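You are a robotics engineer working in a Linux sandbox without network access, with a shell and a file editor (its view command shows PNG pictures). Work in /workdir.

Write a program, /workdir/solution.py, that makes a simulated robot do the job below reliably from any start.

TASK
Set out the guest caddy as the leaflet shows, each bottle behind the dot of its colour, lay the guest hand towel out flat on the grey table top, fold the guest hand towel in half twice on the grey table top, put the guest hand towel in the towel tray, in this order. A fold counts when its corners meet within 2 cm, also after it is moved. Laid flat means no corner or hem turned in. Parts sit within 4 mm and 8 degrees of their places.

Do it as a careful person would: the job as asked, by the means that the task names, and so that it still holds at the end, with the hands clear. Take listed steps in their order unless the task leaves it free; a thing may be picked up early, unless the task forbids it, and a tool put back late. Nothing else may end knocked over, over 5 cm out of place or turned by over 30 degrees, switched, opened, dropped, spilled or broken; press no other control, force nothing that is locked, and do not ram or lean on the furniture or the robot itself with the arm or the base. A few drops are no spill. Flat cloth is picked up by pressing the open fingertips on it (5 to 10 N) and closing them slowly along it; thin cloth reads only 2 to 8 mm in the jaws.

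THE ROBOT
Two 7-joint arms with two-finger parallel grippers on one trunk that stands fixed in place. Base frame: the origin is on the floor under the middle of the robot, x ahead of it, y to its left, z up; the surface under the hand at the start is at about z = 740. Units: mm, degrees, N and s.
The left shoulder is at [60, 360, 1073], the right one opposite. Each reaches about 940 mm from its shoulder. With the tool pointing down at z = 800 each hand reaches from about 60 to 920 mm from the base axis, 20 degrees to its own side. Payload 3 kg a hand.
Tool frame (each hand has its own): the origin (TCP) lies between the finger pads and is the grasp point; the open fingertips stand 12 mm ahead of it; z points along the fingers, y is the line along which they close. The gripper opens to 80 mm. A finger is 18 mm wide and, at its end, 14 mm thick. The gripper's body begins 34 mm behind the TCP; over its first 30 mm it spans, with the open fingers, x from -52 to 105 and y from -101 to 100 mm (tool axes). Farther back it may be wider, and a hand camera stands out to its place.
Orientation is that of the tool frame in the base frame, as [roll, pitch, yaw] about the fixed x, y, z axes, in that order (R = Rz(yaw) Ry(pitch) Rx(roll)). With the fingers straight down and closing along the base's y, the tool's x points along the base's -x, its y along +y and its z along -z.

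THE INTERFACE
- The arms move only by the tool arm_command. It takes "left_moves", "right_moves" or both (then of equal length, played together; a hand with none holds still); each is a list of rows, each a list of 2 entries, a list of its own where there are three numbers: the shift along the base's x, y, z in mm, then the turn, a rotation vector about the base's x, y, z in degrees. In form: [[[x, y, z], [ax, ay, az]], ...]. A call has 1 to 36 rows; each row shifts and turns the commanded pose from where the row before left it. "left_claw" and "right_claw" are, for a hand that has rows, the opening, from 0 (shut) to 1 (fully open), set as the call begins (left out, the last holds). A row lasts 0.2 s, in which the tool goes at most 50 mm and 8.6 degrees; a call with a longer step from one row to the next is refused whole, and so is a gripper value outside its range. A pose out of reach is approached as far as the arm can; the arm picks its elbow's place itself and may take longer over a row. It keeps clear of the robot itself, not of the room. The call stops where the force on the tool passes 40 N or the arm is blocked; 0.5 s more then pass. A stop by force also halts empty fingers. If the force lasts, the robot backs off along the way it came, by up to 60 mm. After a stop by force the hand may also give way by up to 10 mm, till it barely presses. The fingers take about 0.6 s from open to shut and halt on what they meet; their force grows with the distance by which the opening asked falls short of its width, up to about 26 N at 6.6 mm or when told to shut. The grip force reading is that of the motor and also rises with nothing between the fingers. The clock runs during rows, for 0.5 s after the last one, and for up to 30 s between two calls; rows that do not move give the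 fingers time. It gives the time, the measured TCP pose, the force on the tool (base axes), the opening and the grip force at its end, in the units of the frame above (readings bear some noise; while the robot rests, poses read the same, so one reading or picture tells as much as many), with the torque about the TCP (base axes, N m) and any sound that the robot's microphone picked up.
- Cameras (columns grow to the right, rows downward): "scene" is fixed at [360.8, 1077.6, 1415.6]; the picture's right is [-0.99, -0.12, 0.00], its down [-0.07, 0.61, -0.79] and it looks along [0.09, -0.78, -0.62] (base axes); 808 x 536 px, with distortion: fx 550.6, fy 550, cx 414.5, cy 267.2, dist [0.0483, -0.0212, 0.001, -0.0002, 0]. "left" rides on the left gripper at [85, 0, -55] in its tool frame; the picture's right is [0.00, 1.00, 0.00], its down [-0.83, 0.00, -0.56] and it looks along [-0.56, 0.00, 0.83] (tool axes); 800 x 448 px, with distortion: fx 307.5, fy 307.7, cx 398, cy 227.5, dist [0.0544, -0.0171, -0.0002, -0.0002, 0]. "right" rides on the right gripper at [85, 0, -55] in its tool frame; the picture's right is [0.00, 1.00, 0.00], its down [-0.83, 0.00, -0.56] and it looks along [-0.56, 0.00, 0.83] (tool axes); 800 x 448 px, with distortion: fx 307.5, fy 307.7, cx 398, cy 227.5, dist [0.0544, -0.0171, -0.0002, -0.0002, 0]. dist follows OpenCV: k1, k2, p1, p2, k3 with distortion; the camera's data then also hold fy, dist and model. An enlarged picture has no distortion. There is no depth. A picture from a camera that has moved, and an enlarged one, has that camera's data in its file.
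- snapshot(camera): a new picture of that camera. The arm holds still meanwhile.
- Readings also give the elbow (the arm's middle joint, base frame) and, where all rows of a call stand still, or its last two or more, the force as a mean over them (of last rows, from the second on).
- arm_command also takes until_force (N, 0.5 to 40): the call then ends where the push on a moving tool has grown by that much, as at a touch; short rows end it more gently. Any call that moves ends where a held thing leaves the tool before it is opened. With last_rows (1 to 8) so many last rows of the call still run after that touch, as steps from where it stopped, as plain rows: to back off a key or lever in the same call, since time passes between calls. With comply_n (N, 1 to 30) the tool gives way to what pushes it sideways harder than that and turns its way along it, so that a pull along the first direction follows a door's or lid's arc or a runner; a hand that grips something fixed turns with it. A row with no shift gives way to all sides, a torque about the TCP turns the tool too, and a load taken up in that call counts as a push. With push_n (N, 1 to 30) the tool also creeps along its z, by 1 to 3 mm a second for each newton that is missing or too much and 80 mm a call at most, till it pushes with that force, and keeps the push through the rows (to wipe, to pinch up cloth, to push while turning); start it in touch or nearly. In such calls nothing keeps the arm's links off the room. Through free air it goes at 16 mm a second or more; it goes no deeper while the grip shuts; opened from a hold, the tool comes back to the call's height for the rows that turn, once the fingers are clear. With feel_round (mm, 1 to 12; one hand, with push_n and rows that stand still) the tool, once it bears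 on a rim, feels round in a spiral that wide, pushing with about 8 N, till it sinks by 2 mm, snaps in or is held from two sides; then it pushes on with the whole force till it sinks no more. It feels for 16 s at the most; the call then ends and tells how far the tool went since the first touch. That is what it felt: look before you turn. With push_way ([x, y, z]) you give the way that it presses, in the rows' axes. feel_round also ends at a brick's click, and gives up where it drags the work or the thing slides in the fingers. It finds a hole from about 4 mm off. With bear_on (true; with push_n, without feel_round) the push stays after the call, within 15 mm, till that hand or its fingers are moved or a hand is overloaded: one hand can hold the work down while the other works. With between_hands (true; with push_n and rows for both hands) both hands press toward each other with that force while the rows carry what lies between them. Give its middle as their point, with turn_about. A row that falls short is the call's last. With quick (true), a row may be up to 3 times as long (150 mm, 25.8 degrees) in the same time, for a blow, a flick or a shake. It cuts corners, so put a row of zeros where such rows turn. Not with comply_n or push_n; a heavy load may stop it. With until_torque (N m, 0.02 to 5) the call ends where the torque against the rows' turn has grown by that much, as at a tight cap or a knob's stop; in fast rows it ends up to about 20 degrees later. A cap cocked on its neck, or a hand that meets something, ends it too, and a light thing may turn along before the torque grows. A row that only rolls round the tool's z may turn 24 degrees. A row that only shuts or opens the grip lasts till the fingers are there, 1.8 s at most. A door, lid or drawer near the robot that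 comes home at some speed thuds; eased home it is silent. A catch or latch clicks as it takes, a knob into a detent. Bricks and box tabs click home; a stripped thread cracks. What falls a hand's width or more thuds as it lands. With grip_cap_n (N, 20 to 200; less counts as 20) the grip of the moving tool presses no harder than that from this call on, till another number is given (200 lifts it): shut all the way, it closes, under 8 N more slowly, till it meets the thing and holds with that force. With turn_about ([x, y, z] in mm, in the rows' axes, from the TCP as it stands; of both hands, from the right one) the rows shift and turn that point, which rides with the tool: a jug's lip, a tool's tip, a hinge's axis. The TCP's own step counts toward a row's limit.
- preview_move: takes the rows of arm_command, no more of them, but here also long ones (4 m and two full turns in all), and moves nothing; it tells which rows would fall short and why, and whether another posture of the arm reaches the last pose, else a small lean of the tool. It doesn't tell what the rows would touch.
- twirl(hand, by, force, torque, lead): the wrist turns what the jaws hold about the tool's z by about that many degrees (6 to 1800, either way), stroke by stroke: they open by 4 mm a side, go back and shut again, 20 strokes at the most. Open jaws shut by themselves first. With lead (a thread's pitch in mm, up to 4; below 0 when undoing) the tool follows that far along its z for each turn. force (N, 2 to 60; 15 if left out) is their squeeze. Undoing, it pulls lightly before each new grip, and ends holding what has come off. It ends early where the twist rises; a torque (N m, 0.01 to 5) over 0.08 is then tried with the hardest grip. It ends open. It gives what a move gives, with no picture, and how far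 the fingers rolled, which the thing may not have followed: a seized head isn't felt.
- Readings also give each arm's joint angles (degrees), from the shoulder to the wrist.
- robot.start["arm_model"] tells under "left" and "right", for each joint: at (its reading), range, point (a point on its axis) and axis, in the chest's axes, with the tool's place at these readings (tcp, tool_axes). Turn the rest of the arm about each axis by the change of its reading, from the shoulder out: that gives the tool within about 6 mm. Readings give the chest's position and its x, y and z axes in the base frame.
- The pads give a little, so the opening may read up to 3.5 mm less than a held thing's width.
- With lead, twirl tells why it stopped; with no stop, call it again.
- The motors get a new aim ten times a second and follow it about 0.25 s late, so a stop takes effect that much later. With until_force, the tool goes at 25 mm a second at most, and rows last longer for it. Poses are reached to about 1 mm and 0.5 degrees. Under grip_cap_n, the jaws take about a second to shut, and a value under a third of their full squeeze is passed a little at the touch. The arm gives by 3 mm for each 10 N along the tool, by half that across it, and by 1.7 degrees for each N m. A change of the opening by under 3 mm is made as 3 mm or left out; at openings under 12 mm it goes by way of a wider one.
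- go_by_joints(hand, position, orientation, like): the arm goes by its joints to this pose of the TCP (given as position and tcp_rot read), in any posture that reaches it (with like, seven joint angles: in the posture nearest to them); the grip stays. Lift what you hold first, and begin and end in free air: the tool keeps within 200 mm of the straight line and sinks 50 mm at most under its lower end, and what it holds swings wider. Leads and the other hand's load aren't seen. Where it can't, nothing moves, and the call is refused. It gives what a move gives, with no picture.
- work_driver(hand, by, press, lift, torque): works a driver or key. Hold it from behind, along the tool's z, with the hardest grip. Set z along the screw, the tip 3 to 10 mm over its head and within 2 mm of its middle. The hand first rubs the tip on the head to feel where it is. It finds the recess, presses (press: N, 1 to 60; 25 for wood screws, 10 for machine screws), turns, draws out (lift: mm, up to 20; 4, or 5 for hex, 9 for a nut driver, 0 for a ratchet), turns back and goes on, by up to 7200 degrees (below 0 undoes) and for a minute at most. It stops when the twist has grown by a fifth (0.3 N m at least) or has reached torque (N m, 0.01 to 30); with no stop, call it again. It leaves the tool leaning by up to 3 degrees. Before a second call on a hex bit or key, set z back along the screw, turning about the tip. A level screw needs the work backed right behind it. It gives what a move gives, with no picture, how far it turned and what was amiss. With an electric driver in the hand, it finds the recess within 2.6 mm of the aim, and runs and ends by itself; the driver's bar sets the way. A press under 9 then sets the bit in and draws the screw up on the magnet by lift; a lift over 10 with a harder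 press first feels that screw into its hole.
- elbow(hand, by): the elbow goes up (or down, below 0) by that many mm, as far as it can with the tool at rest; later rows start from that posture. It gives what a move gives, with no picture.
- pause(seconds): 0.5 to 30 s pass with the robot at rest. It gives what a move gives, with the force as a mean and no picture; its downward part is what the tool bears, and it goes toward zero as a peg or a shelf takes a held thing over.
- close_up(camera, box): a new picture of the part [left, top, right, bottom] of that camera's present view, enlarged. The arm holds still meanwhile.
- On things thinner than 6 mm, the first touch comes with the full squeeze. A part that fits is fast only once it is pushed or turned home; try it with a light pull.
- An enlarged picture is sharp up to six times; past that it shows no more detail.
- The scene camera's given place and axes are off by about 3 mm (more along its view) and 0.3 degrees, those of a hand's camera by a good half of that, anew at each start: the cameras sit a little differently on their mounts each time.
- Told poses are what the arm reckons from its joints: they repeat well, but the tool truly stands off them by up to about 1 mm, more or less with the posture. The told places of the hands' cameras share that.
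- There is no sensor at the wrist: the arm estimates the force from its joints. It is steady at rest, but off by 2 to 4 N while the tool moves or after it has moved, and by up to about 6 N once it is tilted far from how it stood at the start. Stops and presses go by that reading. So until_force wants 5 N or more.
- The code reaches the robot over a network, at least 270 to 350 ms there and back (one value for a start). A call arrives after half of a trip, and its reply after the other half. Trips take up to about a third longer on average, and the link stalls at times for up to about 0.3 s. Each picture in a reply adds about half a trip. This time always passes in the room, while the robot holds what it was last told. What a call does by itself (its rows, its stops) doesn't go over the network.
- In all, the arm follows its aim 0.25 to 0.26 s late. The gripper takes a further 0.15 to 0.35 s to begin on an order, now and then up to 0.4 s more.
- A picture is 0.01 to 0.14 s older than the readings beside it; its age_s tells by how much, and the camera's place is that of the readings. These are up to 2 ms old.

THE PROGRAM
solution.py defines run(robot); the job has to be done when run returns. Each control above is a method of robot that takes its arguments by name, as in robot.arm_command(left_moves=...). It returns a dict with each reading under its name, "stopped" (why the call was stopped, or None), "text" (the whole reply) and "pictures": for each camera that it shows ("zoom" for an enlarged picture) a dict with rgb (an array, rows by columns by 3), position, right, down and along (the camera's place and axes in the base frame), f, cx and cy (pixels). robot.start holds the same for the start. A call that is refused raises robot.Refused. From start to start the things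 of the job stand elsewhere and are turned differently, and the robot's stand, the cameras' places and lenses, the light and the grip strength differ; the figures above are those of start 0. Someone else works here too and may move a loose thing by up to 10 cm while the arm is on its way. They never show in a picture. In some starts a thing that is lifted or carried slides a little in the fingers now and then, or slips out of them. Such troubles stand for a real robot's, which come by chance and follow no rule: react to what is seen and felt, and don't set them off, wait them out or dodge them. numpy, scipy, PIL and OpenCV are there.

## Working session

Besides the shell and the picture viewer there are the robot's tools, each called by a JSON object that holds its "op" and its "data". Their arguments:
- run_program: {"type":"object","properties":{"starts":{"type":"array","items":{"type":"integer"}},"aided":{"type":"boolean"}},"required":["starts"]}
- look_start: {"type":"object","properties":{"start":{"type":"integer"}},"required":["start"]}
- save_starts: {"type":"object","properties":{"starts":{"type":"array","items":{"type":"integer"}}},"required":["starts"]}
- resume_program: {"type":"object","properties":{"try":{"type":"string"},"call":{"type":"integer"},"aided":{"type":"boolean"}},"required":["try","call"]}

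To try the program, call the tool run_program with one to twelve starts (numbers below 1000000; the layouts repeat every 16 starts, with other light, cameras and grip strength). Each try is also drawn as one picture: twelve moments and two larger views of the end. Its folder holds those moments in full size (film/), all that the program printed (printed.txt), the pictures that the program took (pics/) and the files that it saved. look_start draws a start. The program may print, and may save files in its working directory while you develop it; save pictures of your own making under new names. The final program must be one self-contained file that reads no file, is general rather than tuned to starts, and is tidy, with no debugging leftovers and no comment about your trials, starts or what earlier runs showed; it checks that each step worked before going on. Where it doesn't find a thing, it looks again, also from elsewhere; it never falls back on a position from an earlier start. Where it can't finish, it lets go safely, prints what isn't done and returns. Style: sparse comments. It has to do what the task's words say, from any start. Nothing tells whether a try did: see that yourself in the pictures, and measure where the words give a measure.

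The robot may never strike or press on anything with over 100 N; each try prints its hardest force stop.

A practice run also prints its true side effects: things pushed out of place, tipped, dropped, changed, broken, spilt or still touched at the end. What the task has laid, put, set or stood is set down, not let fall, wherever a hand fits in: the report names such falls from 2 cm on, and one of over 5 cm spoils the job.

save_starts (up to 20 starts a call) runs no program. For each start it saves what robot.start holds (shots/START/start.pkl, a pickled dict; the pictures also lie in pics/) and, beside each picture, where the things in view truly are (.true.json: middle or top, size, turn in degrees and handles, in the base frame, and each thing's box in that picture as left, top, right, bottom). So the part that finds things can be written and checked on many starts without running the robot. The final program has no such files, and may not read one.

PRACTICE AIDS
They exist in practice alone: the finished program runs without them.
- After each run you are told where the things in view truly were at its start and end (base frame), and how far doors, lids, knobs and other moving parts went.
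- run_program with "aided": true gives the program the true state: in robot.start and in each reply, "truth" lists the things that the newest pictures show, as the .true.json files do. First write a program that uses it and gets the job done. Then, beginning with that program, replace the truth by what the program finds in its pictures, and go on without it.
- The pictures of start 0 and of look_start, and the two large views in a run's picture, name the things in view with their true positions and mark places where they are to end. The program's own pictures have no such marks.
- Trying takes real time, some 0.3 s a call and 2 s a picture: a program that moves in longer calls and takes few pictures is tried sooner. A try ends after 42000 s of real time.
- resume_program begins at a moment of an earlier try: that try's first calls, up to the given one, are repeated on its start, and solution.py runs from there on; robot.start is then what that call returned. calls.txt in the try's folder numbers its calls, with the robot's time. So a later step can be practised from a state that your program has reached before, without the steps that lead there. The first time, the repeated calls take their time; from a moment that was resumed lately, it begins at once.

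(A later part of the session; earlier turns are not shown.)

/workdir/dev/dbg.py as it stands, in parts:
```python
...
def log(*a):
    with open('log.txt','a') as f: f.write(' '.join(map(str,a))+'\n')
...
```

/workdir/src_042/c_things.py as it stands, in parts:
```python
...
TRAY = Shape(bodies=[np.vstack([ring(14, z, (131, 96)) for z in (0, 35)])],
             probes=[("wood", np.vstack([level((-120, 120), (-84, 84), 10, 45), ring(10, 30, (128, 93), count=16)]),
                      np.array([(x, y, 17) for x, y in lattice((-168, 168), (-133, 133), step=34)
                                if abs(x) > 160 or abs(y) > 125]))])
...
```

{"op": "run_program", "data": {"starts": [225,226,227,230,231,233,234,235,236,238,240,241], "aided": true}}

```text
start 225: the program ran to its end; ended at 608 s after 271 calls; force stops 0; side effects: none; picture: runs/043_start225/film.png
truly, at the start (base frame, mm): guest shampoo bottle middle [536.0, -304.0, 786.0], turned -77.0 degrees; guest conditioner bottle middle [527.0, -399.0, 786.0], turned -119.0 degrees; guest lotion bottle middle [710.0, -119.0, 786.0], turned 60.0 degrees; guest beaker middle [669.0, -528.0, 783.0], turned -93.0 degrees; guest soap dish middle [504.0, -160.0, 748.0], turned -106.0 degrees; guest soap middle [586.0, -470.0, 751.0], turned -98.0 degrees; guest toothbrush middle [471.0, -354.0, 761.0], turned 5.0 degrees; guest hand towel middle [665.0, 56.0, 762.0], its own corners [[708.0, -6.0, 743.0], [769.0, 61.0, 743.0], [714.0, 187.0, 743.0], [489.0, 79.0, 751.0]], 32% lying open; grey table top top [738.0, 0.0, 740.0], turned -90.0 degrees; towel tray top [702.0, 367.0, 746.0], turned -100.0 degrees; toothbrush rest middle [470.0, -330.0, 749.0], turned -86.0 degrees; guest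 caddy middle [692.0, -360.0, 757.0], turned -90.0 degrees; towel tray middle [702.0, 367.0, 757.0], turned -100.0 degrees
truly, at the end (base frame, mm): guest shampoo bottle middle [536.0, -304.0, 786.0], turned -77.0 degrees; guest conditioner bottle middle [527.0, -399.0, 786.0], turned -119.0 degrees; guest lotion bottle middle [710.0, -119.0, 786.0], turned 60.0 degrees; guest beaker middle [669.0, -528.0, 783.0], turned -93.0 degrees; guest soap dish middle [504.0, -160.0, 748.0], turned -106.0 degrees; guest soap middle [586.0, -470.0, 751.0], turned -98.0 degrees; guest toothbrush middle [471.0, -354.0, 761.0], turned 5.0 degrees; guest hand towel middle [504.0, 74.0, 746.0], its own corners [[604.0, -78.0, 743.0], [600.0, 219.0, 743.0], [604.0, 226.0, 751.0], [599.0, -65.0, 758.0]], 53% lying open; grey table top top [738.0, 0.0, 740.0], turned -90.0 degrees; towel tray top [702.0, 367.0, 746.0], turned -100.0 degrees

start 226: the program ran to its end; ended at 581 s after 263 calls; force stops 0; side effects: none; picture: runs/043_start226/film.png
truly, at the start (base frame, mm): guest shampoo bottle middle [456.0, -272.0, 786.0], turned -75.0 degrees; guest conditioner bottle middle [504.0, -356.0, 786.0], turned -73.0 degrees; guest lotion bottle middle [627.0, -190.0, 786.0], turned 150.0 degrees; guest beaker middle [405.0, -535.0, 783.0], turned -145.0 degrees; guest soap dish middle [499.0, -126.0, 748.0], turned 168.0 degrees; guest soap middle [523.0, -475.0, 751.0], turned 98.0 degrees; guest toothbrush middle [399.0, -397.0, 761.0], turned 2.0 degrees; guest hand towel middle [534.0, -11.0, 763.0], its own corners [[572.0, -74.0, 743.0], [634.0, 3.0, 743.0], [595.0, 107.0, 743.0], [361.0, 25.0, 748.0]], 31% lying open; grey table top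 top [688.0, 0.0, 740.0], turned -90.0 degrees; towel tray top [577.0, 376.0, 746.0], turned -85.0 degrees; guest caddy middle [642.0, -360.0, 757.0], turned -90.0 degrees; caddy leaflet middle [857.0, -412.0, 873.0], turned -87.0 degrees; toothbrush rest middle [400.0, -373.0, 749.0], turned -88.0 degrees; towel tray middle [577.0, 376.0, 757.0], turned -85.0 degrees
truly, at the end (base frame, mm): guest shampoo bottle middle [456.0, -272.0, 786.0], turned -75.0 degrees; guest conditioner bottle middle [504.0, -356.0, 786.0], turned -73.0 degrees; guest lotion bottle middle [627.0, -190.0, 786.0], turned 150.0 degrees; guest beaker middle [405.0, -535.0, 783.0], turned -145.0 degrees; guest soap dish middle [499.0, -126.0, 748.0], turned 168.0 degrees; guest soap middle [523.0, -475.0, 751.0], turned 98.0 degrees; guest toothbrush middle [399.0, -397.0, 761.0], turned 2.0 degrees; guest hand towel middle [477.0, 82.0, 746.0], its own corners [[560.0, -80.0, 743.0], [589.0, 217.0, 743.0], [584.0, 226.0, 744.0], [564.0, -64.0, 760.0]], 52% lying open; grey table top top [688.0, 0.0, 740.0], turned -90.0 degrees; towel tray top [570.0, 375.0, 746.0], turned -85.0 degrees

start 227: the program ran to its end; ended at 572 s after 234 calls; force stops 0; side effects: none; picture: runs/043_start227/film.png
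truly, at the start (base frame, mm): guest shampoo bottle middle [403.0, -168.0, 786.0], turned -92.0 degrees; guest conditioner bottle middle [491.0, -310.0, 786.0], turned -75.0 degrees; guest lotion bottle middle [489.0, -104.0, 786.0], turned 80.0 degrees; guest beaker middle [482.0, -374.0, 783.0], turned 179.0 degrees; guest soap dish middle [374.0, -439.0, 748.0], turned 0.0 degrees; guest soap middle [457.0, -239.0, 751.0], turned -39.0 degrees; guest toothbrush middle [331.0, -274.0, 761.0], turned -35.0 degrees; guest hand towel middle [467.0, 102.0, 761.0], its own corners [[466.0, 32.0, 743.0], [560.0, 66.0, 743.0], [583.0, 159.0, 743.0], [339.0, 221.0, 748.0]], 30% lying open; grey table top top [638.0, 100.0, 740.0], turned -90.0 degrees; guest caddy middle [592.0, -260.0, 757.0], turned -90.0 degrees; caddy leaflet middle [802.0, -173.0, 873.0], turned -92.0 degrees; toothbrush rest middle [345.0, -255.0, 749.0], turned -125.0 degrees; towel tray middle [488.0, 505.0, 757.0], turned -81.0 degrees
truly, at the end (base frame, mm): guest shampoo bottle middle [403.0, -168.0, 786.0], turned -92.0 degrees; guest conditioner bottle middle [491.0, -310.0, 786.0], turned -75.0 degrees; guest lotion bottle middle [489.0, -104.0, 786.0], turned 80.0 degrees; guest beaker middle [482.0, -374.0, 783.0], turned 179.0 degrees; guest soap dish middle [374.0, -439.0, 748.0], turned 0.0 degrees; guest soap middle [457.0, -239.0, 751.0], turned -39.0 degrees; guest toothbrush middle [331.0, -274.0, 761.0], turned -35.0 degrees; guest hand towel middle [899.0, -64.0, 768.0], its own corners [[914.0, 15.0, 744.0], [894.0, -127.0, 745.0], [928.0, -218.0, 743.0], [959.0, -4.0, 744.0]], 21% lying open; towel tray middle [488.0, 505.0, 757.0], turned -81.0 degrees

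start 230: the program ran to its end; ended at 577 s after 257 calls; force stops 0; side effects: none; picture: runs/043_start230/film.png
truly, at the start (base frame, mm): guest shampoo bottle middle [527.0, -347.0, 786.0], turned -116.0 degrees; guest conditioner bottle middle [572.0, -422.0, 786.0], turned -62.0 degrees; guest lotion bottle middle [544.0, -259.0, 786.0], turned -116.0 degrees; guest beaker middle [485.0, -512.0, 783.0], turned -132.0 degrees; guest soap dish middle [505.0, -194.0, 748.0], turned -174.0 degrees; guest soap middle [613.0, -581.0, 751.0], turned -149.0 degrees; guest toothbrush middle [460.0, -369.0, 761.0], turned 8.0 degrees; guest hand towel middle [559.0, 25.0, 762.0], its own corners [[569.0, -43.0, 743.0], [658.0, 7.0, 743.0], [660.0, 98.0, 743.0], [413.0, 118.0, 752.0]], 30% lying open; grey table top top [738.0, 0.0, 740.0], turned -90.0 degrees; towel tray top [644.0, 352.0, 746.0], turned -68.0 degrees; towel tray middle [644.0, 352.0, 757.0], turned -68.0 degrees; toothbrush rest middle [458.0, -345.0, 749.0], turned -82.0 degrees; guest caddy middle [692.0, -360.0, 757.0], turned -90.0 degrees; caddy leaflet middle [907.0, -366.0, 873.0], turned -98.0 degrees
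truly, at the end (base frame, mm): guest shampoo bottle middle [527.0, -347.0, 786.0], turned -116.0 degrees; guest conditioner bottle middle [572.0, -422.0, 786.0], turned -62.0 degrees; guest lotion bottle middle [544.0, -259.0, 786.0], turned -116.0 degrees; guest beaker middle [485.0, -512.0, 783.0], turned -132.0 degrees; guest soap dish middle [505.0, -194.0, 748.0], turned -174.0 degrees; guest soap middle [613.0, -581.0, 751.0], turned -149.0 degrees; guest toothbrush middle [460.0, -369.0, 761.0], turned 8.0 degrees; guest hand towel middle [510.0, 102.0, 753.0], its own corners [[611.0, 165.0, 743.0], [613.0, 154.0, 767.0], [621.0, 167.0, 754.0], [607.0, 171.0, 750.0]], 28% lying open; grey table top top [738.0, 0.0, 740.0], turned -90.0 degrees; towel tray top [646.0, 356.0, 746.0], turned -69.0 degrees

start 231: the program ran to its end; ended at 625 s after 282 calls; force stops 0; side effects: none; picture: runs/043_start231/film.png
truly, at the start (base frame, mm): guest shampoo bottle middle [517.0, -238.0, 786.0], turned -74.0 degrees; guest conditioner bottle middle [457.0, -206.0, 786.0], turned -107.0 degrees; guest lotion bottle middle [632.0, -84.0, 786.0], turned -81.0 degrees; guest beaker middle [518.0, -423.0, 783.0], turned -135.0 degrees; guest soap dish middle [443.0, -84.0, 748.0], turned -19.0 degrees; guest soap middle [459.0, -317.0, 751.0], turned -97.0 degrees; guest toothbrush middle [390.0, -254.0, 761.0], turned 3.0 degrees; guest hand towel middle [560.0, 168.0, 761.0], its own corners [[583.0, 101.0, 743.0], [658.0, 165.0, 743.0], [643.0, 267.0, 743.0], [400.0, 240.0, 750.0]], 31% lying open; grey table top top [688.0, 100.0, 740.0], turned -90.0 degrees; towel tray top [634.0, 421.0, 746.0], turned -79.0 degrees; guest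 caddy middle [642.0, -260.0, 757.0], turned -90.0 degrees; towel tray middle [634.0, 421.0, 757.0], turned -79.0 degrees; caddy leaflet middle [878.0, -207.0, 873.0], turned -90.0 degrees; toothbrush rest middle [390.0, -230.0, 749.0], turned -87.0 degrees
truly, at the end (base frame, mm): guest shampoo bottle middle [517.0, -238.0, 786.0], turned -74.0 degrees; guest conditioner bottle middle [457.0, -206.0, 786.0], turned -107.0 degrees; guest lotion bottle middle [632.0, -84.0, 786.0], turned -81.0 degrees; guest beaker middle [518.0, -423.0, 783.0], turned -135.0 degrees; guest soap dish middle [443.0, -84.0, 748.0], turned -19.0 degrees; guest soap middle [459.0, -317.0, 751.0], turned -97.0 degrees; guest toothbrush middle [390.0, -254.0, 761.0], turned 3.0 degrees; guest hand towel middle [458.0, 202.0, 751.0], its own corners [[547.0, 262.0, 777.0], [553.0, 267.0, 743.0], [550.0, 278.0, 749.0], [552.0, 286.0, 755.0]], 27% lying open; grey table top top [688.0, 100.0, 740.0], turned -90.0 degrees; towel tray top [634.0, 421.0, 746.0], turned -79.0 degrees

start 233: the program ran to its end; ended at 608 s after 224 calls; force stops 1, the hardest at 42 N; side effects: none; picture: runs/043_start233/film.png
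truly, at the start (base frame, mm): guest shampoo bottle middle [537.0, -326.0, 786.0], turned -88.0 degrees; guest conditioner bottle middle [518.0, -406.0, 786.0], turned -104.0 degrees; guest lotion bottle middle [649.0, -196.0, 786.0], turned -76.0 degrees; guest beaker middle [404.0, -519.0, 783.0], turned -141.0 degrees; guest soap dish middle [461.0, -320.0, 748.0], turned -79.0 degrees; guest soap middle [451.0, -432.0, 751.0], turned -84.0 degrees; guest toothbrush middle [380.0, -381.0, 761.0], turned -10.0 degrees; guest hand towel middle [541.0, -5.0, 762.0], its own corners [[577.0, -67.0, 743.0], [646.0, 13.0, 743.0], [619.0, 90.0, 743.0], [368.0, 38.0, 750.0]], 31% lying open; grey table top top [688.0, 0.0, 740.0], turned -90.0 degrees; towel tray top [629.0, 373.0, 746.0], turned -69.0 degrees; toothbrush rest middle [385.0, -357.0, 749.0], turned -100.0 degrees; guest caddy middle [642.0, -360.0, 757.0], turned -90.0 degrees; towel tray middle [629.0, 373.0, 757.0], turned -69.0 degrees
truly, at the end (base frame, mm): guest shampoo bottle middle [537.0, -326.0, 786.0], turned -88.0 degrees; guest conditioner bottle middle [518.0, -406.0, 786.0], turned -104.0 degrees; guest lotion bottle middle [649.0, -196.0, 786.0], turned -76.0 degrees; guest beaker middle [404.0, -519.0, 783.0], turned -141.0 degrees; guest soap dish middle [461.0, -320.0, 748.0], turned -79.0 degrees; guest soap middle [451.0, -432.0, 751.0], turned -84.0 degrees; guest toothbrush middle [380.0, -381.0, 761.0], turned -10.0 degrees; guest hand towel middle [463.0, 55.0, 747.0], its own corners [[549.0, 209.0, 752.0], [561.0, -79.0, 752.0], [563.0, -99.0, 743.0], [566.0, 198.0, 743.0]], 53% lying open; grey table top top [688.0, 0.0, 740.0], turned -90.0 degrees; towel tray top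 [629.0, 373.0, 746.0], turned -69.0 degrees

start 234: the program ran to its end; ended at 580 s after 274 calls; force stops 0; side effects: none; picture: runs/043_start234/film.png
truly, at the start (base frame, mm): guest shampoo bottle middle [524.0, -312.0, 786.0], turned -56.0 degrees; guest conditioner bottle middle [574.0, -410.0, 786.0], turned -112.0 degrees; guest lotion bottle middle [462.0, -221.0, 786.0], turned 67.0 degrees; guest beaker middle [473.0, -513.0, 783.0], turned -128.0 degrees; guest soap dish middle [558.0, -151.0, 748.0], turned 177.0 degrees; guest soap middle [648.0, -562.0, 751.0], turned -40.0 degrees; guest toothbrush middle [443.0, -365.0, 761.0], turned -14.0 degrees; guest hand towel middle [576.0, -14.0, 762.0], its own corners [[592.0, -81.0, 743.0], [677.0, -26.0, 743.0], [666.0, 76.0, 743.0], [423.0, 66.0, 747.0]], 29% lying open; grey table top top [738.0, 0.0, 740.0], turned -90.0 degrees; towel tray top [710.0, 374.0, 746.0], turned -68.0 degrees; toothbrush rest middle [450.0, -343.0, 749.0], turned -104.0 degrees; towel tray middle [710.0, 374.0, 757.0], turned -68.0 degrees; guest caddy middle [692.0, -360.0, 757.0], turned -90.0 degrees
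truly, at the end (base frame, mm): guest shampoo bottle middle [524.0, -312.0, 786.0], turned -56.0 degrees; guest conditioner bottle middle [574.0, -410.0, 786.0], turned -112.0 degrees; guest lotion bottle middle [462.0, -221.0, 786.0], turned 67.0 degrees; guest beaker middle [473.0, -513.0, 783.0], turned -128.0 degrees; guest soap dish middle [558.0, -152.0, 748.0], turned 176.0 degrees; guest soap middle [648.0, -562.0, 751.0], turned -40.0 degrees; guest toothbrush middle [443.0, -365.0, 761.0], turned -14.0 degrees; guest hand towel middle [539.0, 133.0, 751.0], its own corners [[634.0, 215.0, 751.0], [632.0, 210.0, 746.0], [636.0, 200.0, 743.0], [635.0, 193.0, 760.0]], 27% lying open; grey table top top [738.0, 0.0, 740.0], turned -90.0 degrees; towel tray top [710.0, 374.0, 746.0], turned -68.0 degrees

start 235: the program ran to its end; ended at 606 s after 272 calls; force stops 0; side effects: none; picture: runs/043_start235/film.png
truly, at the start (base frame, mm): guest shampoo bottle middle [463.0, -386.0, 786.0], turned -68.0 degrees; guest conditioner bottle middle [537.0, -498.0, 786.0], turned 90.0 degrees; guest lotion bottle middle [633.0, -244.0, 786.0], turned -102.0 degrees; guest beaker middle [435.0, -598.0, 783.0], turned -54.0 degrees; guest soap dish middle [478.0, -240.0, 748.0], turned -113.0 degrees; guest soap middle [613.0, -631.0, 751.0], turned 162.0 degrees; guest toothbrush middle [398.0, -417.0, 761.0], turned -5.0 degrees; guest hand towel middle [600.0, -21.0, 762.0], its own corners [[631.0, -81.0, 743.0], [697.0, -11.0, 743.0], [682.0, 72.0, 743.0], [441.0, 40.0, 752.0]], 29% lying open; grey table top top [688.0, -50.0, 740.0], turned -90.0 degrees; towel tray top [575.0, 300.0, 746.0], turned -113.0 degrees; toothbrush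 rest middle [401.0, -393.0, 749.0], turned -95.0 degrees; guest caddy middle [642.0, -410.0, 757.0], turned -90.0 degrees
truly, at the end (base frame, mm): guest shampoo bottle middle [463.0, -386.0, 786.0], turned -68.0 degrees; guest conditioner bottle middle [537.0, -498.0, 786.0], turned 90.0 degrees; guest lotion bottle middle [633.0, -244.0, 786.0], turned -102.0 degrees; guest beaker middle [435.0, -598.0, 783.0], turned -54.0 degrees; guest soap dish middle [478.0, -240.0, 748.0], turned -113.0 degrees; guest soap middle [613.0, -631.0, 751.0], turned 162.0 degrees; guest toothbrush middle [398.0, -417.0, 761.0], turned -5.0 degrees; guest hand towel middle [494.0, -23.0, 746.0], its own corners [[590.0, -169.0, 751.0], [591.0, 116.0, 757.0], [592.0, 126.0, 743.0], [599.0, -167.0, 743.0]], 52% lying open; grey table top top [688.0, -50.0, 740.0], turned -90.0 degrees; toothbrush rest middle [401.0, -393.0, 749.0], turned -95.0 degrees

start 236: the program ran to its end; ended at 581 s after 258 calls; force stops 1, the hardest at 40 N; side effects: none; picture: runs/043_start236/film.png
truly, at the start (base frame, mm): guest shampoo bottle middle [420.0, -263.0, 786.0], turned 42.0 degrees; guest conditioner bottle middle [478.0, -254.0, 786.0], turned -104.0 degrees; guest lotion bottle middle [579.0, -95.0, 786.0], turned -59.0 degrees; guest beaker middle [452.0, -366.0, 783.0], turned 167.0 degrees; guest soap dish middle [427.0, -493.0, 748.0], turned 138.0 degrees; guest soap middle [363.0, -28.0, 751.0], turned 155.0 degrees; guest toothbrush middle [329.0, -253.0, 761.0], turned -23.0 degrees; guest hand towel middle [524.0, 149.0, 762.0], its own corners [[556.0, 87.0, 743.0], [619.0, 161.0, 743.0], [591.0, 258.0, 743.0], [350.0, 191.0,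 750.0]], 31% lying open; grey table top top [638.0, 100.0, 740.0], turned -90.0 degrees; towel tray top [583.0, 476.0, 746.0], turned -76.0 degrees; guest caddy middle [592.0, -260.0, 757.0], turned -90.0 degrees; caddy leaflet middle [795.0, -218.0, 873.0], turned -83.0 degrees; towel tray middle [583.0, 476.0, 757.0], turned -76.0 degrees; toothbrush rest middle [339.0, -231.0, 749.0], turned -113.0 degrees
truly, at the end (base frame, mm): guest shampoo bottle middle [420.0, -263.0, 786.0], turned 42.0 degrees; guest conditioner bottle middle [478.0, -254.0, 786.0], turned -104.0 degrees; guest lotion bottle middle [579.0, -95.0, 786.0], turned -59.0 degrees; guest beaker middle [452.0, -366.0, 783.0], turned 167.0 degrees; guest soap dish middle [427.0, -493.0, 748.0], turned 138.0 degrees; guest soap middle [363.0, -28.0, 751.0], turned 155.0 degrees; guest toothbrush middle [329.0, -253.0, 761.0], turned -23.0 degrees; guest hand towel middle [464.0, 168.0, 760.0], its own corners [[420.0, -43.0, 743.0], [441.0, 240.0, 749.0], [469.0, 327.0, 749.0], [564.0, 128.0, 743.0]], 45% lying open; grey table top top [638.0, 100.0, 740.0], turned -90.0 degrees; towel tray top [585.0, 284.0, 746.0], turned -69.0 degrees

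start 238: the program ran to its end; ended at 576 s after 256 calls; force stops 0; side effects: none; picture: runs/043_start238/film.png
truly, at the start (base frame, mm): guest shampoo bottle middle [348.0, -100.0, 786.0], turned -17.0 degrees; guest conditioner bottle middle [383.0, -300.0, 786.0], turned -146.0 degrees; guest lotion bottle middle [438.0, -33.0, 786.0], turned 175.0 degrees; guest beaker middle [305.0, -399.0, 783.0], turned -75.0 degrees; guest soap dish middle [352.0, -14.0, 748.0], turned -147.0 degrees; guest soap middle [342.0, -167.0, 751.0], turned 94.0 degrees; guest toothbrush middle [287.0, -214.0, 761.0], turned 0.0 degrees; guest hand towel middle [445.0, 213.0, 761.0], its own corners [[448.0, 145.0, 743.0], [541.0, 188.0, 743.0], [555.0, 268.0, 743.0], [309.0, 320.0, 748.0]], 30% lying open; grey table top top [588.0, 150.0, 740.0], turned -90.0 degrees; towel tray top [449.0, 557.0, 746.0], turned -61.0 degrees; caddy leaflet middle [765.0, -162.0, 873.0], turned -89.0 degrees; guest caddy middle [542.0, -210.0, 757.0], turned -90.0 degrees; towel tray middle [449.0, 557.0, 757.0], turned -61.0 degrees
truly, at the end (base frame, mm): guest shampoo bottle middle [348.0, -100.0, 786.0], turned -17.0 degrees; guest conditioner bottle middle [383.0, -300.0, 786.0], turned -146.0 degrees; guest lotion bottle middle [438.0, -33.0, 786.0], turned 175.0 degrees; guest beaker middle [305.0, -399.0, 783.0], turned -75.0 degrees; guest soap dish middle [352.0, -14.0, 748.0], turned -147.0 degrees; guest soap middle [342.0, -167.0, 751.0], turned 94.0 degrees; guest toothbrush middle [287.0, -214.0, 761.0], turned 0.0 degrees; guest hand towel middle [526.0, 321.0, 753.0], its own corners [[634.0, 380.0, 743.0], [620.0, 390.0, 768.0], [617.0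, 405.0, 756.0], [622.0, 393.0, 748.0]], 28% lying open; grey table top top [588.0, 150.0, 740.0], turned -90.0 degrees; towel tray top [449.0, 557.0, 746.0], turned -61.0 degrees; towel tray middle [449.0, 557.0, 757.0], turned -61.0 degrees

start 240: the program ran to its end; ended at 579 s after 272 calls; force stops 0; side effects: none; picture: runs/043_start240/film.png
truly, at the start (base frame, mm): guest shampoo bottle middle [392.0, -57.0, 786.0], turned -105.0 degrees; guest conditioner bottle middle [401.0, -124.0, 786.0], turned -81.0 degrees; guest lotion bottle middle [530.0, 3.0, 786.0], turned 49.0 degrees; guest beaker middle [419.0, -332.0, 783.0], turned 76.0 degrees; guest soap dish middle [416.0, -207.0, 748.0], turned -90.0 degrees; guest soap middle [389.0, 14.0, 751.0], turned -128.0 degrees; guest toothbrush middle [327.0, -206.0, 761.0], turned -6.0 degrees; guest hand towel middle [465.0, 258.0, 761.0], its own corners [[486.0, 194.0, 743.0], [562.0, 259.0, 743.0], [553.0, 345.0, 743.0], [307.0, 329.0, 744.0]], 29% lying open; grey table top top [638.0, 200.0, 740.0], turned -90.0 degrees; towel tray top [496.0, 592.0, 746.0], turned -86.0 degrees; guest caddy middle [592.0, -160.0, 757.0], turned -90.0 degrees; toothbrush rest middle [330.0, -182.0, 749.0], turned -96.0 degrees; caddy leaflet middle [829.0, -127.0, 873.0], turned -99.0 degrees; towel tray middle [496.0, 592.0, 757.0], turned -86.0 degrees
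truly, at the end (base frame, mm): guest beaker middle [419.0, -332.0, 783.0], turned 76.0 degrees; guest soap dish middle [416.0, -207.0, 748.0], turned -90.0 degrees; guest toothbrush middle [327.0, -206.0, 761.0], turned -6.0 degrees; guest hand towel middle [550.0, 299.0, 752.0], its own corners [[650.0, 353.0, 760.0], [653.0, 357.0, 743.0], [656.0, 360.0, 748.0], [651.0, 373.0, 752.0]], 27% lying open; grey table top top [638.0, 200.0, 740.0], turned -90.0 degrees; towel tray top [493.0, 592.0, 746.0], turned -86.0 degrees; towel tray middle [493.0, 592.0, 757.0], turned -86.0 degrees

start 241: the program ran to its end; ended at 618 s after 282 calls; force stops 0; side effects: none; picture: runs/043_start241/film.png
truly, at the start (base frame, mm): guest shampoo bottle middle [536.0, -304.0, 786.0], turned -77.0 degrees; guest conditioner bottle middle [527.0, -399.0, 786.0], turned -119.0 degrees; guest lotion bottle middle [709.0, -120.0, 786.0], turned 60.0 degrees; guest beaker middle [669.0, -528.0, 783.0], turned -93.0 degrees; guest soap dish middle [504.0, -160.0, 748.0], turned -106.0 degrees; guest soap middle [586.0, -470.0, 751.0], turned -98.0 degrees; guest toothbrush middle [471.0, -354.0, 761.0], turned 4.0 degrees; guest hand towel middle [665.0, 56.0, 762.0], its own corners [[708.0, -6.0, 743.0], [769.0, 61.0, 743.0], [714.0, 187.0, 743.0], [489.0, 79.0, 751.0]], 32% lying open; grey table top top [738.0, 0.0, 740.0], turned -90.0 degrees; towel tray top [702.0, 367.0, 746.0], turned -100.0 degrees; toothbrush rest middle [470.0, -330.0, 749.0], turned -86.0 degrees; towel tray middle [702.0, 367.0, 757.0], turned -100.0 degrees; guest caddy middle [692.0, -360.0, 757.0], turned -90.0 degrees
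truly, at the end (base frame, mm): guest shampoo bottle middle [536.0, -304.0, 786.0], turned -77.0 degrees; guest conditioner bottle middle [527.0, -399.0, 786.0], turned -119.0 degrees; guest lotion bottle middle [709.0, -120.0, 786.0], turned 60.0 degrees; guest beaker middle [669.0, -528.0, 783.0], turned -93.0 degrees; guest soap dish middle [504.0, -160.0, 748.0], turned -106.0 degrees; guest soap middle [586.0, -470.0, 751.0], turned -98.0 degrees; guest toothbrush middle [471.0, -354.0, 761.0], turned 4.0 degrees; guest hand towel middle [640.0, 69.0, 743.0], its own corners [[839.0, -90.0, 743.0], [853.0, 207.0, 743.0], [441.0, 222.0, 743.0], [430.0, -66.0, 743.0]], 100% lying open; grey table top top [738.0, 0.0, 740.0], turned -90.0 degrees; towel tray top [696.0, 366.0, 746.0], turned -99.0 degrees
```

```bash
cd /workdir; cat > /tmp/s43.sh <<'E'
for n in "$@"; do echo "== $n"; grep -vE "gauge|TRIM|shift|STOP.*force on the tool changed|drop lean|choose_site|PREVIEW|sight|INSP|lay s|would fall|hems|is_flat -> True|-> True *$|unfold ->" /workdir/runs/$n/log.txt | sed -E 's/ \[\(\[.*\)\]//; s/pinch -> //; s/, 7([0-9][0-9])\]/|\1]/g; s/, /,/g; s/ pitch.*//; s/\]\] [01]\.[0-9]+ [78].*/]]/; s/^[0-9]+ //; s/draw_taut [0-9.]+ ->/taut/; s/stopped in row [0-9]+//; s/; the commanded.*//; /look a0.2[456] \[2/d; /look a0.(49|5[012]) \[/s/ \[\[.*//; /look a(0.9[89]|1.0)/s/ \[\[.*//' | cut -c1-120 | tr '\n' ';' | sed 's/  */ /g; s/;\([0-9.]* \(ERR\|TRAY\|DONE\)\)/\n\1/g'; echo; done
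E
bash /tmp/s43.sh 043_start{225,226,227,230,231,233}
```

```text
== 043_start225
21.8 look a0.32 False [[708,-6|43],[769,61|43],[714,187|43],[489,79|51]];43.8 True L1/1 d34 gap[4.8,4.2];51.1 taut 125.04 ;76.0 look a0.96 [407,300,413,289] [[832,-69|43],[817,227|43],[406,206|43],[423,-62|43]];76.0 is_flat -> False ;96.8 True L1/1 d34 gap[4.6,4.8];103.3 taut 129.07 ;127.3 look a1.00 [408,297,414,295];148.7 True L1/1 d34 gap[4.4,4.6];166.2 judge -> 22.11 
166.2 ERR1 0 [-1,7,3] [-4,11,18];176.3 look a0.50 [209,299,209,298];198.0 True L2/1 d48 gap[4.4,5.3];204.1 taut 124.50 ;228.2 look a0.99 [415,300,410,290];248.8 True L1/1 d34 gap[3.7,4.6];266.6 judge -> 18.14 
266.6 ERR1 1 [-4,10,3] [-4,16,18];276.7 look a0.51 [209,304,207,297];301.5 True L2/2 d56 gap[7.0,12.1];346.8 True L4/1 d44 gap[4.8]
360.3 ERR2 False 20.4 [[-3,10,7],[-7,16,13],[-7,-4,28]] 20;379.5 True L4/2 d60 gap[7.9];390.9 look a0.41 False [[596,-104|43],[618,188|43],[609,200|45],[596,-95|54]];414.2 True L2/1 d48 gap[5.3,5.9];420.4 taut 127.52 ;448.0 look a0.99 [408,299,411,290];471.3 True L1/1 d34 gap[3.5,4.2];488.8 judge -> 26.43 
488.8 ERR1 0 [-14,5,28] [2,15,12];499.6 look a0.50 [209,307,206,299];521.2 True L2/1 d48 gap[3.5,5.7];527.4 taut 122.17 ;554.4 look a0.98 [413,292,407,291];576.4 True L1/1 d34 gap[4.6,4.8];594.0 judge -> 20.80 
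594.0 ERR1 0 [4,7,8] [-5,13,15];594.0 GIVEUP time
594.0 DONE False;
== 043_start226
21.1 look a0.32 [246,191,192,195] [[572,-74|43],[634,3|43],[595,107|43],[361,25|48]];42.2 True L1/1 d34 gap[4.4,5.1];49.9 taut 122.49 ;77.0 look a0.99 [410,295,409,292];97.8 True L1/1 d34 gap[4.6,4.6];115.3 judge -> 14.71 
115.3 ERR1 1 [1,9,10] [-3,14,17];125.7 look a0.51 [211,306,207,299];151.3 True L2/2 d56 gap[7.5,9.4];202.2 True L4/1 d44 gap[4.8]
214.6 ERR2 True 17.5 [[1,9,8],[-9,23,13],[-1,5,22]] 25;241.1 True L4/4 d66 gap[15.3];260.6 look a0.27 [211,163,205,153] [[680,430|62],[673,432|49],[671,439|54],[662,453|60]];281.2 True L4/1 d44 gap[6.6];290.2 look a0.27 [211,161,204,155] [[677,427|65],[675,428|49],[673,435|54],[665,448|60]]
293.9 TRAY False 20.5 [[-1,7,14],[-8,21,20],[2,-1,25]] 24;297.8 look a0.27 [211,162,204,155] [[677,427|65],[675,428|49],[673,435|54],[665,448|60]];315.3 True L4/4 d66 gap[16.3];349.9 True L4/2 d60 gap[7.7];361.1 look a0.43 [105,301,202,314] [[559,-109|43],[603,178|43],[598,184|48],[547,-108|62]];384.0 True L2/1 d48 gap[3.6,4.9];390.2 taut 126.07 ;420.1 look a1.00 [417,298,414,297];442.2 True L1/1 d34 gap[3.2,4.4];461.8 judge -> 29.62 
461.8 ERR1 0 [3,-1,5] [-7,6,19];472.4 look a0.50 [208,295,209,301];493.7 True L2/1 d48 gap[3.9,5.4];499.5 taut 126.29 ;525.2 look a1.00 [412,298,416,295];548.4 True L1/1 d34 gap[4.1,4.9];565.9 judge -> 18.71 
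565.9 ERR1 1 [-5,9,1] [4,16,17];565.9 GIVEUP time
565.9 DONE False;
== 043_start227
26.6 look a0.30 [182,188,200,231] [[466,32|43],[560,66|43],[583,159|43],[339,221|48]];46.8 True L1/1 d34 gap[4.8,4.8];55.0 taut 127.32 ;83.5 look a0.99 [408,297,414,299];106.0 True L1/1 d34 gap[3.4,3.8];123.6 judge -> 20.34 
123.6 ERR1 0 [-11,12,6] [13,16,1];134.7 look a0.51 [205,307,207,304];155.3 True L2/1 d48 gap[13.4,4.6];169.9 look a0.50 [201,303,206,304];191.5 True L2/1 d48 gap[8.8,4.8];207.7 look a0.50 [197,311,205,304];229.8 True L2/1 d48 gap[7.4,4.4];248.4 look a0.50 [198,315,197,304];269.6 True L2/1 d48 gap[4.2,4.4];274.3 taut 110.00 ; SHORT 115 278.3 right hand out of reach,approached as far as the arm can row 13 (row 13: the arm is stretched; short b; SHORT 117 280.5 right hand out of reach,approached as far as the arm can row 1 (row 1: the arm is stretched; short by ; STOP 119 283.9 (left hand): the held thing left the tool;308.5 put_down -> False ;316.8 look a0.05 False [[914,15|44],[894,-127|45],[928,-218|43],[959,-4|44]];316.8 GIVEUP the towel is out of reach
316.8 DONE False; SHORT 133 329.0 right hand out of reach,approached as far as the arm can row 13 (row 13: the arm is stretched; short b; REFUSED go_by_joints it found no way there; nothing moved; SHORT 136 332.1 right hand out of reach,approached as far as the arm can row 1 (row 1: the arm is stretched; short by ; REFUSED go_by_joints it found no way there; nothing moved;346.7 look a0.10 [182,45,188,98] [[914,15|44],[894,-127|45],[928,-218|43],[959,-4|44]];346.7 drag -> False ;346.7 drag -> False ;346.7 GIVEUP the towel is out of reach
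346.7 DONE False;377.0 look a0.09 [180,33,184,90] [[914,15|44],[894,-127|45],[928,-218|43],[959,-4|44]];377.0 GIVEUP the towel is out of reach
377.0 DONE False;405.2 look a0.09 [181,35,186,92] [[914,15|44],[894,-127|45],[928,-218|43],[959,-4|44]];405.2 GIVEUP the towel is out of reach
405.2 DONE False;431.9 look a0.09 [181,35,185,91] [[914,15|44],[894,-127|45],[928,-218|43],[959,-4|44]];431.9 GIVEUP the towel is out of reach
431.9 DONE False;458.9 look a0.09 [181,34,185,91] [[914,15|44],[894,-127|45],[928,-218|43],[959,-4|44]];458.9 GIVEUP the towel is out of reach
458.9 DONE False;486.7 look a0.09 [181,35,185,90] [[914,15|44],[894,-127|45],[928,-218|43],[959,-4|44]];486.7 GIVEUP the towel is out of reach
486.7 DONE False;514.2 look a0.09 [180,36,185,91] [[914,15|44],[894,-127|45],[928,-218|43],[959,-4|44]];514.2 GIVEUP the towel is out of reach
514.2 DONE False;540.1 look a0.09 [180,35,185,92] [[914,15|44],[894,-127|45],[928,-218|43],[959,-4|44]];540.1 GIVEUP the towel is out of reach
540.1 DONE False;566.3 look a0.09 [180,33,185,90] [[914,15|44],[894,-127|45],[928,-218|43],[959,-4|44]];566.3 GIVEUP the towel is out of reach
566.3 DONE False;
== 043_start230
20.3 look a0.30 [181,181,205,233] [[569,-43|43],[658,7|43],[660,98|43],[413,118|52]];47.5 True L1/1 d34 gap[4.4,4.8];55.6 taut 122.69 ;82.5 look a0.99 [406,295,412,293];102.8 True L1/1 d34 gap[3.1,3.1];121.7 judge -> 46.79 
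121.7 ERR1 0 [-10,17,11] [-7,22,15];131.7 look a0.50 [192,309,204,303];153.8 True L2/1 d48 gap[6.8,4.8];160.0 taut 124.41 ;187.9 look a1.00 [411,296,411,296];209.1 True L1/1 d34 gap[3.3,4.2];227.8 judge -> 53.03 
227.8 ERR1 0 [-8,10,14] [-3,27,25];237.8 look a0.50 [194,310,203,301];260.9 True L2/1 d48 gap[8.6,4.8];280.5 look a0.49 [189,310,203,299];301.3 True L2/1 d48 gap[5.3,5.3];307.4 taut 124.71 ;334.9 look a0.99 [411,296,416,292];355.8 True L1/1 d34 gap[4.4,4.6];374.4 judge -> 29.80 
374.4 ERR1 0 [-10,11,13] [31,23,0];384.4 look a0.51 [215,295,205,302];404.4 True L2/1 d48 gap[6.2,4.2];410.3 taut 124.73 ;437.3 look a0.99 [414,297,411,289];458.1 True L1/1 d34 gap[4.4,4.4];478.6 judge -> 19.59 
478.6 ERR1 1 [-6,5,14] [16,19,4];488.5 look a0.51 [209,303,205,304];514.6 True L2/2 d56 gap[7.0,7.3];560.2 True L4/1 d44 gap[3.3];567.4 GIVEUP time
567.4 DONE False;
== 043_start231
28.2 look a0.31 False [[583,101|43],[658,165|43],[643,267|43],[400,240|50]];42.9 pleat -> True [12.4] [[519,186,763,0,0,0]] ;55.9 look a0.29 [192,149,213,252] [[592,41|43],[658,115|43],[632,209|43],[411,190|47]];80.5 True L1/1 d34 gap[4.5,4.7];89.1 taut 125.78 ;113.8 look a0.97 [404,296,404,298] [[759,-31|43],[753,265|43],[352,264|43],[355,-23|44]];113.8 is_flat -> False ;133.3 True L1/1 d34 gap[4.9,5.2];139.3 taut 128.30 ;163.8 look a0.98 [418,296,408,292];184.3 True L1/1 d34 gap[4.1,4.0];201.0 judge -> 17.15 
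201.0 ERR1 1 [-6,12,6] [4,19,11];211.6 look a0.50 [208,306,204,296];239.7 True L2/2 d56 gap[7.6,11.9]
284.7 ERR2 False 20.0 [[-6,12,9],[-11,17,31],[-12,4,30]] 20;301.5 True L4/2 d60 gap[7.6];312.5 look a0.42 False [[546,-46|43],[562,246|43],[559,251|50],[547,-45|54]];333.2 True L2/1 d48 gap[11.9,6.1];347.7 look a0.41 [98,296,206,309] [[526,-47|43],[562,247|43],[560,249|48],[526,-43|51]];369.2 True L2/1 d48 gap[5.4,6.3];374.9 taut 112.98 ;405.3 look a0.99 [416,296,416,286];426.2 True L1/1 d34 gap[4.1,4.3];443.8 judge -> 21.71 
443.8 ERR1 0 [-2,6,13] [2,16,17];457.2 look a0.50 [210,303,207,299];477.6 True L2/1 d48 gap[5.9,5.8];483.7 taut 121.11 ;511.1 look a0.98 [414,298,410,287];531.8 True L1/1 d34 gap[3.1,4.5];548.5 judge -> 16.40 
548.5 ERR1 1 [-3,11,7] [7,15,15];559.8 look a0.51 [211,307,206,299];591.4 True L2/2 d56 gap[8.3,13.3];604.0 GIVEUP time
604.0 DONE False;
== 043_start233
21.5 look a0.31 [239,195,177,199] [[577,-67|43],[646,13|43],[619,90|43],[368,38|50]];43.9 True L1/1 d34 gap[5.8,4.8];51.6 taut 122.62 ;73.4 look a0.68 [282,293,283,305] [[686,-114|43],[675,180|43],[428,186|59],[436,-104|59]];99.4 pleat -> True [6.5] [[610,31,756,0,0,0]] ;117.7 look a0.53 [271,211,243,307] [[672,-48|43],[642,136|43],[436,186|59],[437,-104|59]];138.7 True L1/1 d34 gap[11.9,4.8];147.0 taut 128.51 ;169.3 look a0.49 [244,324,176,296];188.9 True L1/1 d34 gap[15.3,6.1];197.3 taut 146.63 ;221.0 look a0.34 False [[469,202|44],[459,195|53],[473,-61|62],[533,-139|53]]; STOP 86 239.7 (left hand): the held thing left the tool;243.1 True L1/1 d34 gap[7.1,7.8];248.9 taut 124.23 ;270.4 look a0.26 [95,341,118,355] [[445,189|44],[467,166|64],[482,-97|64],[427,-127|42]];289.7 False L1/1 d34 gap[None,None] [None,None];298.8 look a0.26 [95,340,123,357] [[442,189|44],[465,165|62],[483,-112|54],[422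,-129|42]];317.5 False L1/1 d38 gap[None,None] [None,None];326.8 look a0.26 [96,339,126,356] [[439,188|44],[462,164|62],[480,-114|58],[416,-130|42]]; STOP 123 345.1 (right hand): the force on the tool passed its limit at 42 N (the readings are from after the stop);350.2 True L1/1 d42 gap[8.2,7.5];359.1 taut 161.11 ;386.2 look a0.60 [98,376,281,382] [[422,275|52],[382,234|76],[380,-132|45],[637,-32|49]];407.2 True L1/1 d34 gap[3.4,4.4];413.6 taut 122.34 ;439.1 look a0.69 False [[489,210|60],[600,195|49],[626,-95|43],[374,-82|82]];464.9 True L1/1 d34 gap[8.2,4.8];471.1 taut 110.00 ;497.9 look a0.70 [293,294,314,259] [[689,211|43],[687,-81|52],[428,-88|58],[375,147|86]];518.3 True L1/1 d34 gap[4.8,5.1];525.2 taut 129.48 ;552.0 look a1.00 [416,298,420,293];573.6 True L1/1 d34 gap[4.1,3.4];593.4 judge -> 28.12 
593.4 ERR1 0 [-17,11,9] [-2,20,9];593.4 GIVEUP time
593.4 DONE False;
```

```bash
cd /workdir; bash /tmp/s43.sh 043_start{234,235,236,238,240,241}
```

```text
== 043_start234
19.1 look a0.29 [182,187,199,236] [[592,-81|43],[677,-26|43],[666,76|43],[423,66|47]];40.3 True L1/1 d34 gap[6.5,4.5];48.7 taut 126.01 ;69.8 look a0.67 [279,294,278,302] [[738,-103|43],[734,190|43],[493,192|59],[489,-97|58]];90.2 True L1/1 d34 gap[4.8,4.8];96.3 taut 129.44 ;119.9 look a1.00 [419,297,416,297];141.3 True L1/1 d34 gap[3.2,4.8];158.7 judge -> 14.93 
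158.7 ERR1 1 [-6,12,4] [9,12,4];168.0 look a0.51 [210,306,206,304];190.6 True L2/2 d56 gap[9.0,9.2];241.6 True L4/1 d44 gap[4.0]
253.3 ERR2 False 22.6 [[-6,10,7],[-2,20,13],[-3,0,26]] 20;270.6 True L4/2 d60 gap[7.2];289.9 look a0.42 [109,301,205,313] [[612,-123|62],[630,170|47],[636,161|43],[607,-127|57]];309.5 True L2/1 d48 gap[7.0,7.0];315.3 taut 124.72 ;339.4 look a1.00 [414,297,420,296];363.6 True L1/1 d34 gap[4.0,5.2];381.0 judge -> 15.02 
381.0 ERR1 1 [-4,7,3] [1,13,11];390.1 look a0.51 [210,305,203,302];392.0 look a0.51 [210,306,206,302];393.7 look a0.51 [209,306,206,302];395.3 look a0.51 [211,306,204,302];397.0 look a0.51 [210,306,205,302];419.6 True L2/1 d48 gap[3.5,4.8];425.5 taut 130.95 ;448.6 look a1.00 [419,299,414,295];470.1 True L1/1 d34 gap[3.8,4.5];487.0 judge -> 15.50 
487.0 ERR1 1 [-3,11,3] [7,15,5];496.5 look a0.51 [210,308,203,302];518.8 True L2/2 d56 gap[7.5,14.0];566.7 True L4/1 d44 gap[6.2];573.4 GIVEUP time
573.4 DONE False;
== 043_start235
22.0 look a0.30 [187,191,187,235] [[631,-81|43],[697,-11|43],[682,72|43],[441,40|52]];42.8 True L1/1 d34 gap[4.6,5.3];50.4 taut 124.19 ;76.7 look a0.99 [411,297,414,289];96.9 True L1/1 d34 gap[4.6,4.6];113.2 judge -> 22.52 
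113.2 ERR1 0 [-13,14,12] [16,18,3];122.9 look a0.51 [207,306,211,300];141.9 True L2/1 d48 gap[3.2,8.5];155.3 look a0.50 [202,308,199,302];174.6 True L2/1 d48 gap[5.3,8.5];190.2 look a0.50 [203,311,200,302];210.6 True L2/1 d48 gap[4.6,4.6];215.3 taut 113.02 ;242.1 look a0.90 [365,298,384,296] [[804,-185|43],[802,114|43],[453,110|52],[486,-181|49]];263.6 True L1/1 d34 gap[4.6,4.4];270.4 taut 128.10 ;300.1 look a1.00 [417,298,414,291];321.1 True L1/1 d34 gap[3.5,3.0];337.2 judge -> 18.34 
337.2 ERR1 1 [-14,8,1] [8,16,5];347.2 look a0.51 [209,301,209,304];368.2 True L2/2 d56 gap[7.4,14.7];411.4 True L4/1 d44 gap[6.4]
422.8 ERR2 False 23.3 [[-15,8,9],[-5,9,16],[-4,-15,28]] 25;439.9 True L4/2 d60 gap[6.9];451.1 look a0.43 False [[609,-165|49],[607,133|53],[607,139|46],[623,-154|48]];471.8 True L2/1 d48 gap[7.1,4.8];477.6 taut 124.57 ;511.0 look a0.61 False [[352,-151|43],[419,128|48],[693,-136|52],[411,-158|74]];530.7 True L1/1 d34 gap[3.2,4.8];536.8 taut 129.62 ;560.1 look a1.00 [410,297,417,296];579.0 True L1/1 d34 gap[3.9,4.4];595.6 judge -> 24.16 
595.6 ERR1 0 [-9,2,8] [-1,10,14];595.6 GIVEUP time
595.6 DONE False;
== 043_start236
26.6 look a0.32 [190,194,201,241] [[556,87|43],[619,161|43],[591,258|43],[350,191|50]];54.2 True L1/1 d34 gap[4.9,5.1];62.0 taut 122.90 ;88.7 look a1.00 [417,298,414,293];112.5 True L1/1 d34 gap[4.3,3.2];129.8 judge -> 23.39 
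129.8 ERR1 0 [3,5,4] [1,10,6];142.2 look a0.50 [208,300,211,299];164.7 True L2/1 d48 gap[5.4,5.7];171.1 taut 125.91 ;199.8 look a0.98 [415,297,398,293];222.4 True L1/1 d34 gap[4.1,4.6];240.7 judge -> 18.22 
240.7 ERR1 1 [0,10,4] [-3,11,6];251.4 look a0.50 [206,303,206,300];279.9 True L2/2 d56 gap[7.6,12.7];331.3 True L4/1 d44 gap[5.7]
342.7 ERR2 False 25.5 [[0,10,8],[-10,20,17],[1,-5,20]] 27;360.9 True L4/2 d60 gap[18.1];367.5 look a0.23 [205,137,215,145] [[611,301|79],[603,307|43],[608,305|47],[598,307|50]];382.4 True L4/2 d60 gap[20.8];389.6 look a0.22 [204,121,225,144] [[613,246,801],[605,258|45],[613,254|59],[602,258|62]];405.0 True L4/2 d60 gap[16.5];412.0 look a0.23 [202,133,216,145] [[608,208,816],[602,208|52],[602,230|87],[596,235|94]];432.3 True L4/2 d60 gap[16.2];442.7 look a0.23 [202,144,218,142] [[608,203,810],[609,186|61],[599,215|82],[589,222|85]];462.0 True L4/2 d60 gap[16.2];472.1 look a0.23 [204,146,215,142] [[610,186,808],[611,174|62],[599,198|87],[587,204|86]]; STOP 226 487.6 (left hand): the force on the tool passed its limit at 40 N (the readings are from after the stop);493.8 True L4/1 d44 gap[6.5];514.4 shake_out -> None ;518.6 look a0.36 False [[388,98|45],[591,213|49],[567,178|51],[382,70|44]];542.7 True L1/1 d34 gap[5.1,5.7];552.1 taut 122.67 ;566.4 GIVEUP time
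566.4 DONE False;
== 043_start238
30.3 look a0.30 [184,179,196,229] [[448,145|43],[541,188|43],[555,268|43],[309,320|48]];57.3 True L1/1 d34 gap[4.5,3.1];67.8 taut 125.41 ;97.2 look a0.99 [415,299,408,296];120.3 True L1/1 d34 gap[3.0,3.5];139.0 judge -> 24.00 
139.0 ERR1 0 [-2,7,10] [17,16,0];151.6 look a0.51 [208,300,207,304];174.7 True L2/1 d48 gap[4.2,6.0];180.6 taut 121.82 ;206.8 look a1.00 [415,297,414,293];231.1 True L1/1 d34 gap[3.2,3.5];248.1 judge -> 24.80 
248.1 ERR1 0 [0,7,9] [20,16,0];259.3 look a0.50 [210,299,207,303];281.5 True L2/1 d48 gap[4.2,5.0];288.0 taut 125.76 ;314.0 look a1.00 [414,298,415,295];336.9 True L1/1 d34 gap[5.2,3.5];354.4 judge -> 15.96 
354.4 ERR1 1 [-7,7,7] [6,9,4];365.8 look a0.50 [208,302,207,303];367.4 look a0.50 [207,302,207,303];369.1 look a0.50 [207,301,207,303];370.8 look a0.50 [208,302,209,303];372.4 look a0.50 [208,301,208,303];396.6 True L2/1 d48 gap[5.4,5.0];402.6 taut 127.94 ;431.6 look a1.00 [413,295,409,298];455.4 True L1/1 d34 gap[5.2,4.6];473.8 judge -> 19.92 
473.8 ERR1 1 [-10,14,7] [0,11,6];488.1 look a0.51 [202,304,208,306];515.3 True L2/2 d56 gap[8.5,6.9];563.7 True L4/1 d44 gap[3.4];570.4 GIVEUP time
570.4 DONE False;
== 043_start240
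28.4 look a0.29 [186,179,195,232] [[486,194|43],[562,259|43],[553,345|43],[307,329|44]];59.9 True L1/1 d34 gap[3.7,4.6];68.8 taut 120.38 ;96.0 look a1.00 [415,294,415,293];119.7 True L1/1 d34 gap[3.5,4.8];136.9 judge -> 15.26 
136.9 ERR1 1 [-2,10,10] [-8,18,19];150.1 look a0.50 [206,307,204,301];175.0 True L2/2 d56 gap[7.6,10.7];222.2 True L4/1 d44 gap[5.1]
234.3 ERR2 False 22.3 [[-1,10,8],[-8,19,12],[-3,-2,22]] 22;251.9 True L4/2 d60 gap[7.3];262.3 look a0.42 False [[620,68|44],[639,361|43],[636,369|52],[614,75|56]];283.6 True L2/1 d48 gap[3.9,5.1];289.8 taut 127.24 ;316.9 look a1.01 [417,299,418,297];339.4 True L1/1 d34 gap[4.3,4.6];357.2 judge -> 18.90 
357.2 ERR1 1 [-1,10,7] [2,13,17];368.4 look a0.51 [210,304,208,301];396.1 True L2/2 d56 gap[7.3,11.4];442.0 True L4/1 d44 gap[5.0]
454.0 ERR2 True 18.0 [[-1,10,8],[-1,19,13],[-2,0,21]] 19; STOP 225 480.9 (left hand): the held thing left the tool;483.8 True L4/4 d66 gap[17.2];523.0 True L4/1 d44 gap[4.8]
534.6 TRAY True 15.4 [[6,7,13],[4,18,18],[2,2,28]] 18
534.6 DONE True;556.2 True L4/4 d66 gap[17.2];573.1 GIVEUP time
573.1 DONE False;
== 043_start241
21.1 look a0.32 False [[708,-6|43],[769,61|43],[714,187|43],[489,79|51]];42.0 True L1/1 d34 gap[4.3,4.9];48.7 taut 116.93 ;74.8 look a0.99 [415,295,410,289];95.9 True L1/1 d34 gap[4.6,3.8];113.1 judge -> 18.12 
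113.1 ERR1 1 [0,6,7] [-4,13,15];123.6 look a0.50 [205,300,207,299];148.3 True L2/2 d56 gap[6.5,11.1];198.0 True L4/1 d44 gap[3.2]
210.1 ERR2 False 20.4 [[0,6,9],[-9,13,13],[-2,-7,28]] 21;227.2 True L4/2 d60 gap[7.0];238.3 look a0.42 [94,300,207,319] [[621,-84|43],[620,209|43],[619,214|50],[615,-82|56]];259.0 True L2/1 d48 gap[3.8,4.9];264.9 taut 124.68 ;289.1 look a1.00 [417,299,412,291];310.4 True L1/1 d34 gap[3.8,4.1];328.5 judge -> 18.01 
328.5 ERR1 1 [-6,12,3] [2,19,12];339.0 look a0.50 [202,307,205,300];364.0 True L2/2 d56 gap[8.6,15.1]
392.6 ERR2 True 16.3 [[-6,12,7],[-2,6,14],[-9,-2,31]] 14;419.9 True L4/4 d66 gap[17.0]
445.4 TRAY True 15.3 [[-17,12,14],[0,0,17],[-9,-2,28]] 21
445.4 DONE True;472.0 True L4/4 d66 gap[16.7];508.0 True L4/2 d60 gap[15.1];530.9 True L4/2 d60 gap[7.0];552.5 look a0.41 False [[599,-138|43],[649,147|43],[626,176|43],[609,-119|55]];554.2 look a0.41 False [[599,-138|43],[649,147|43],[626,176|43],[609,-119|55]];574.8 True L2/1 d48 gap[5.4,5.1];580.6 taut 120.14 ;601.5 GIVEUP time
601.5 DONE False;
```

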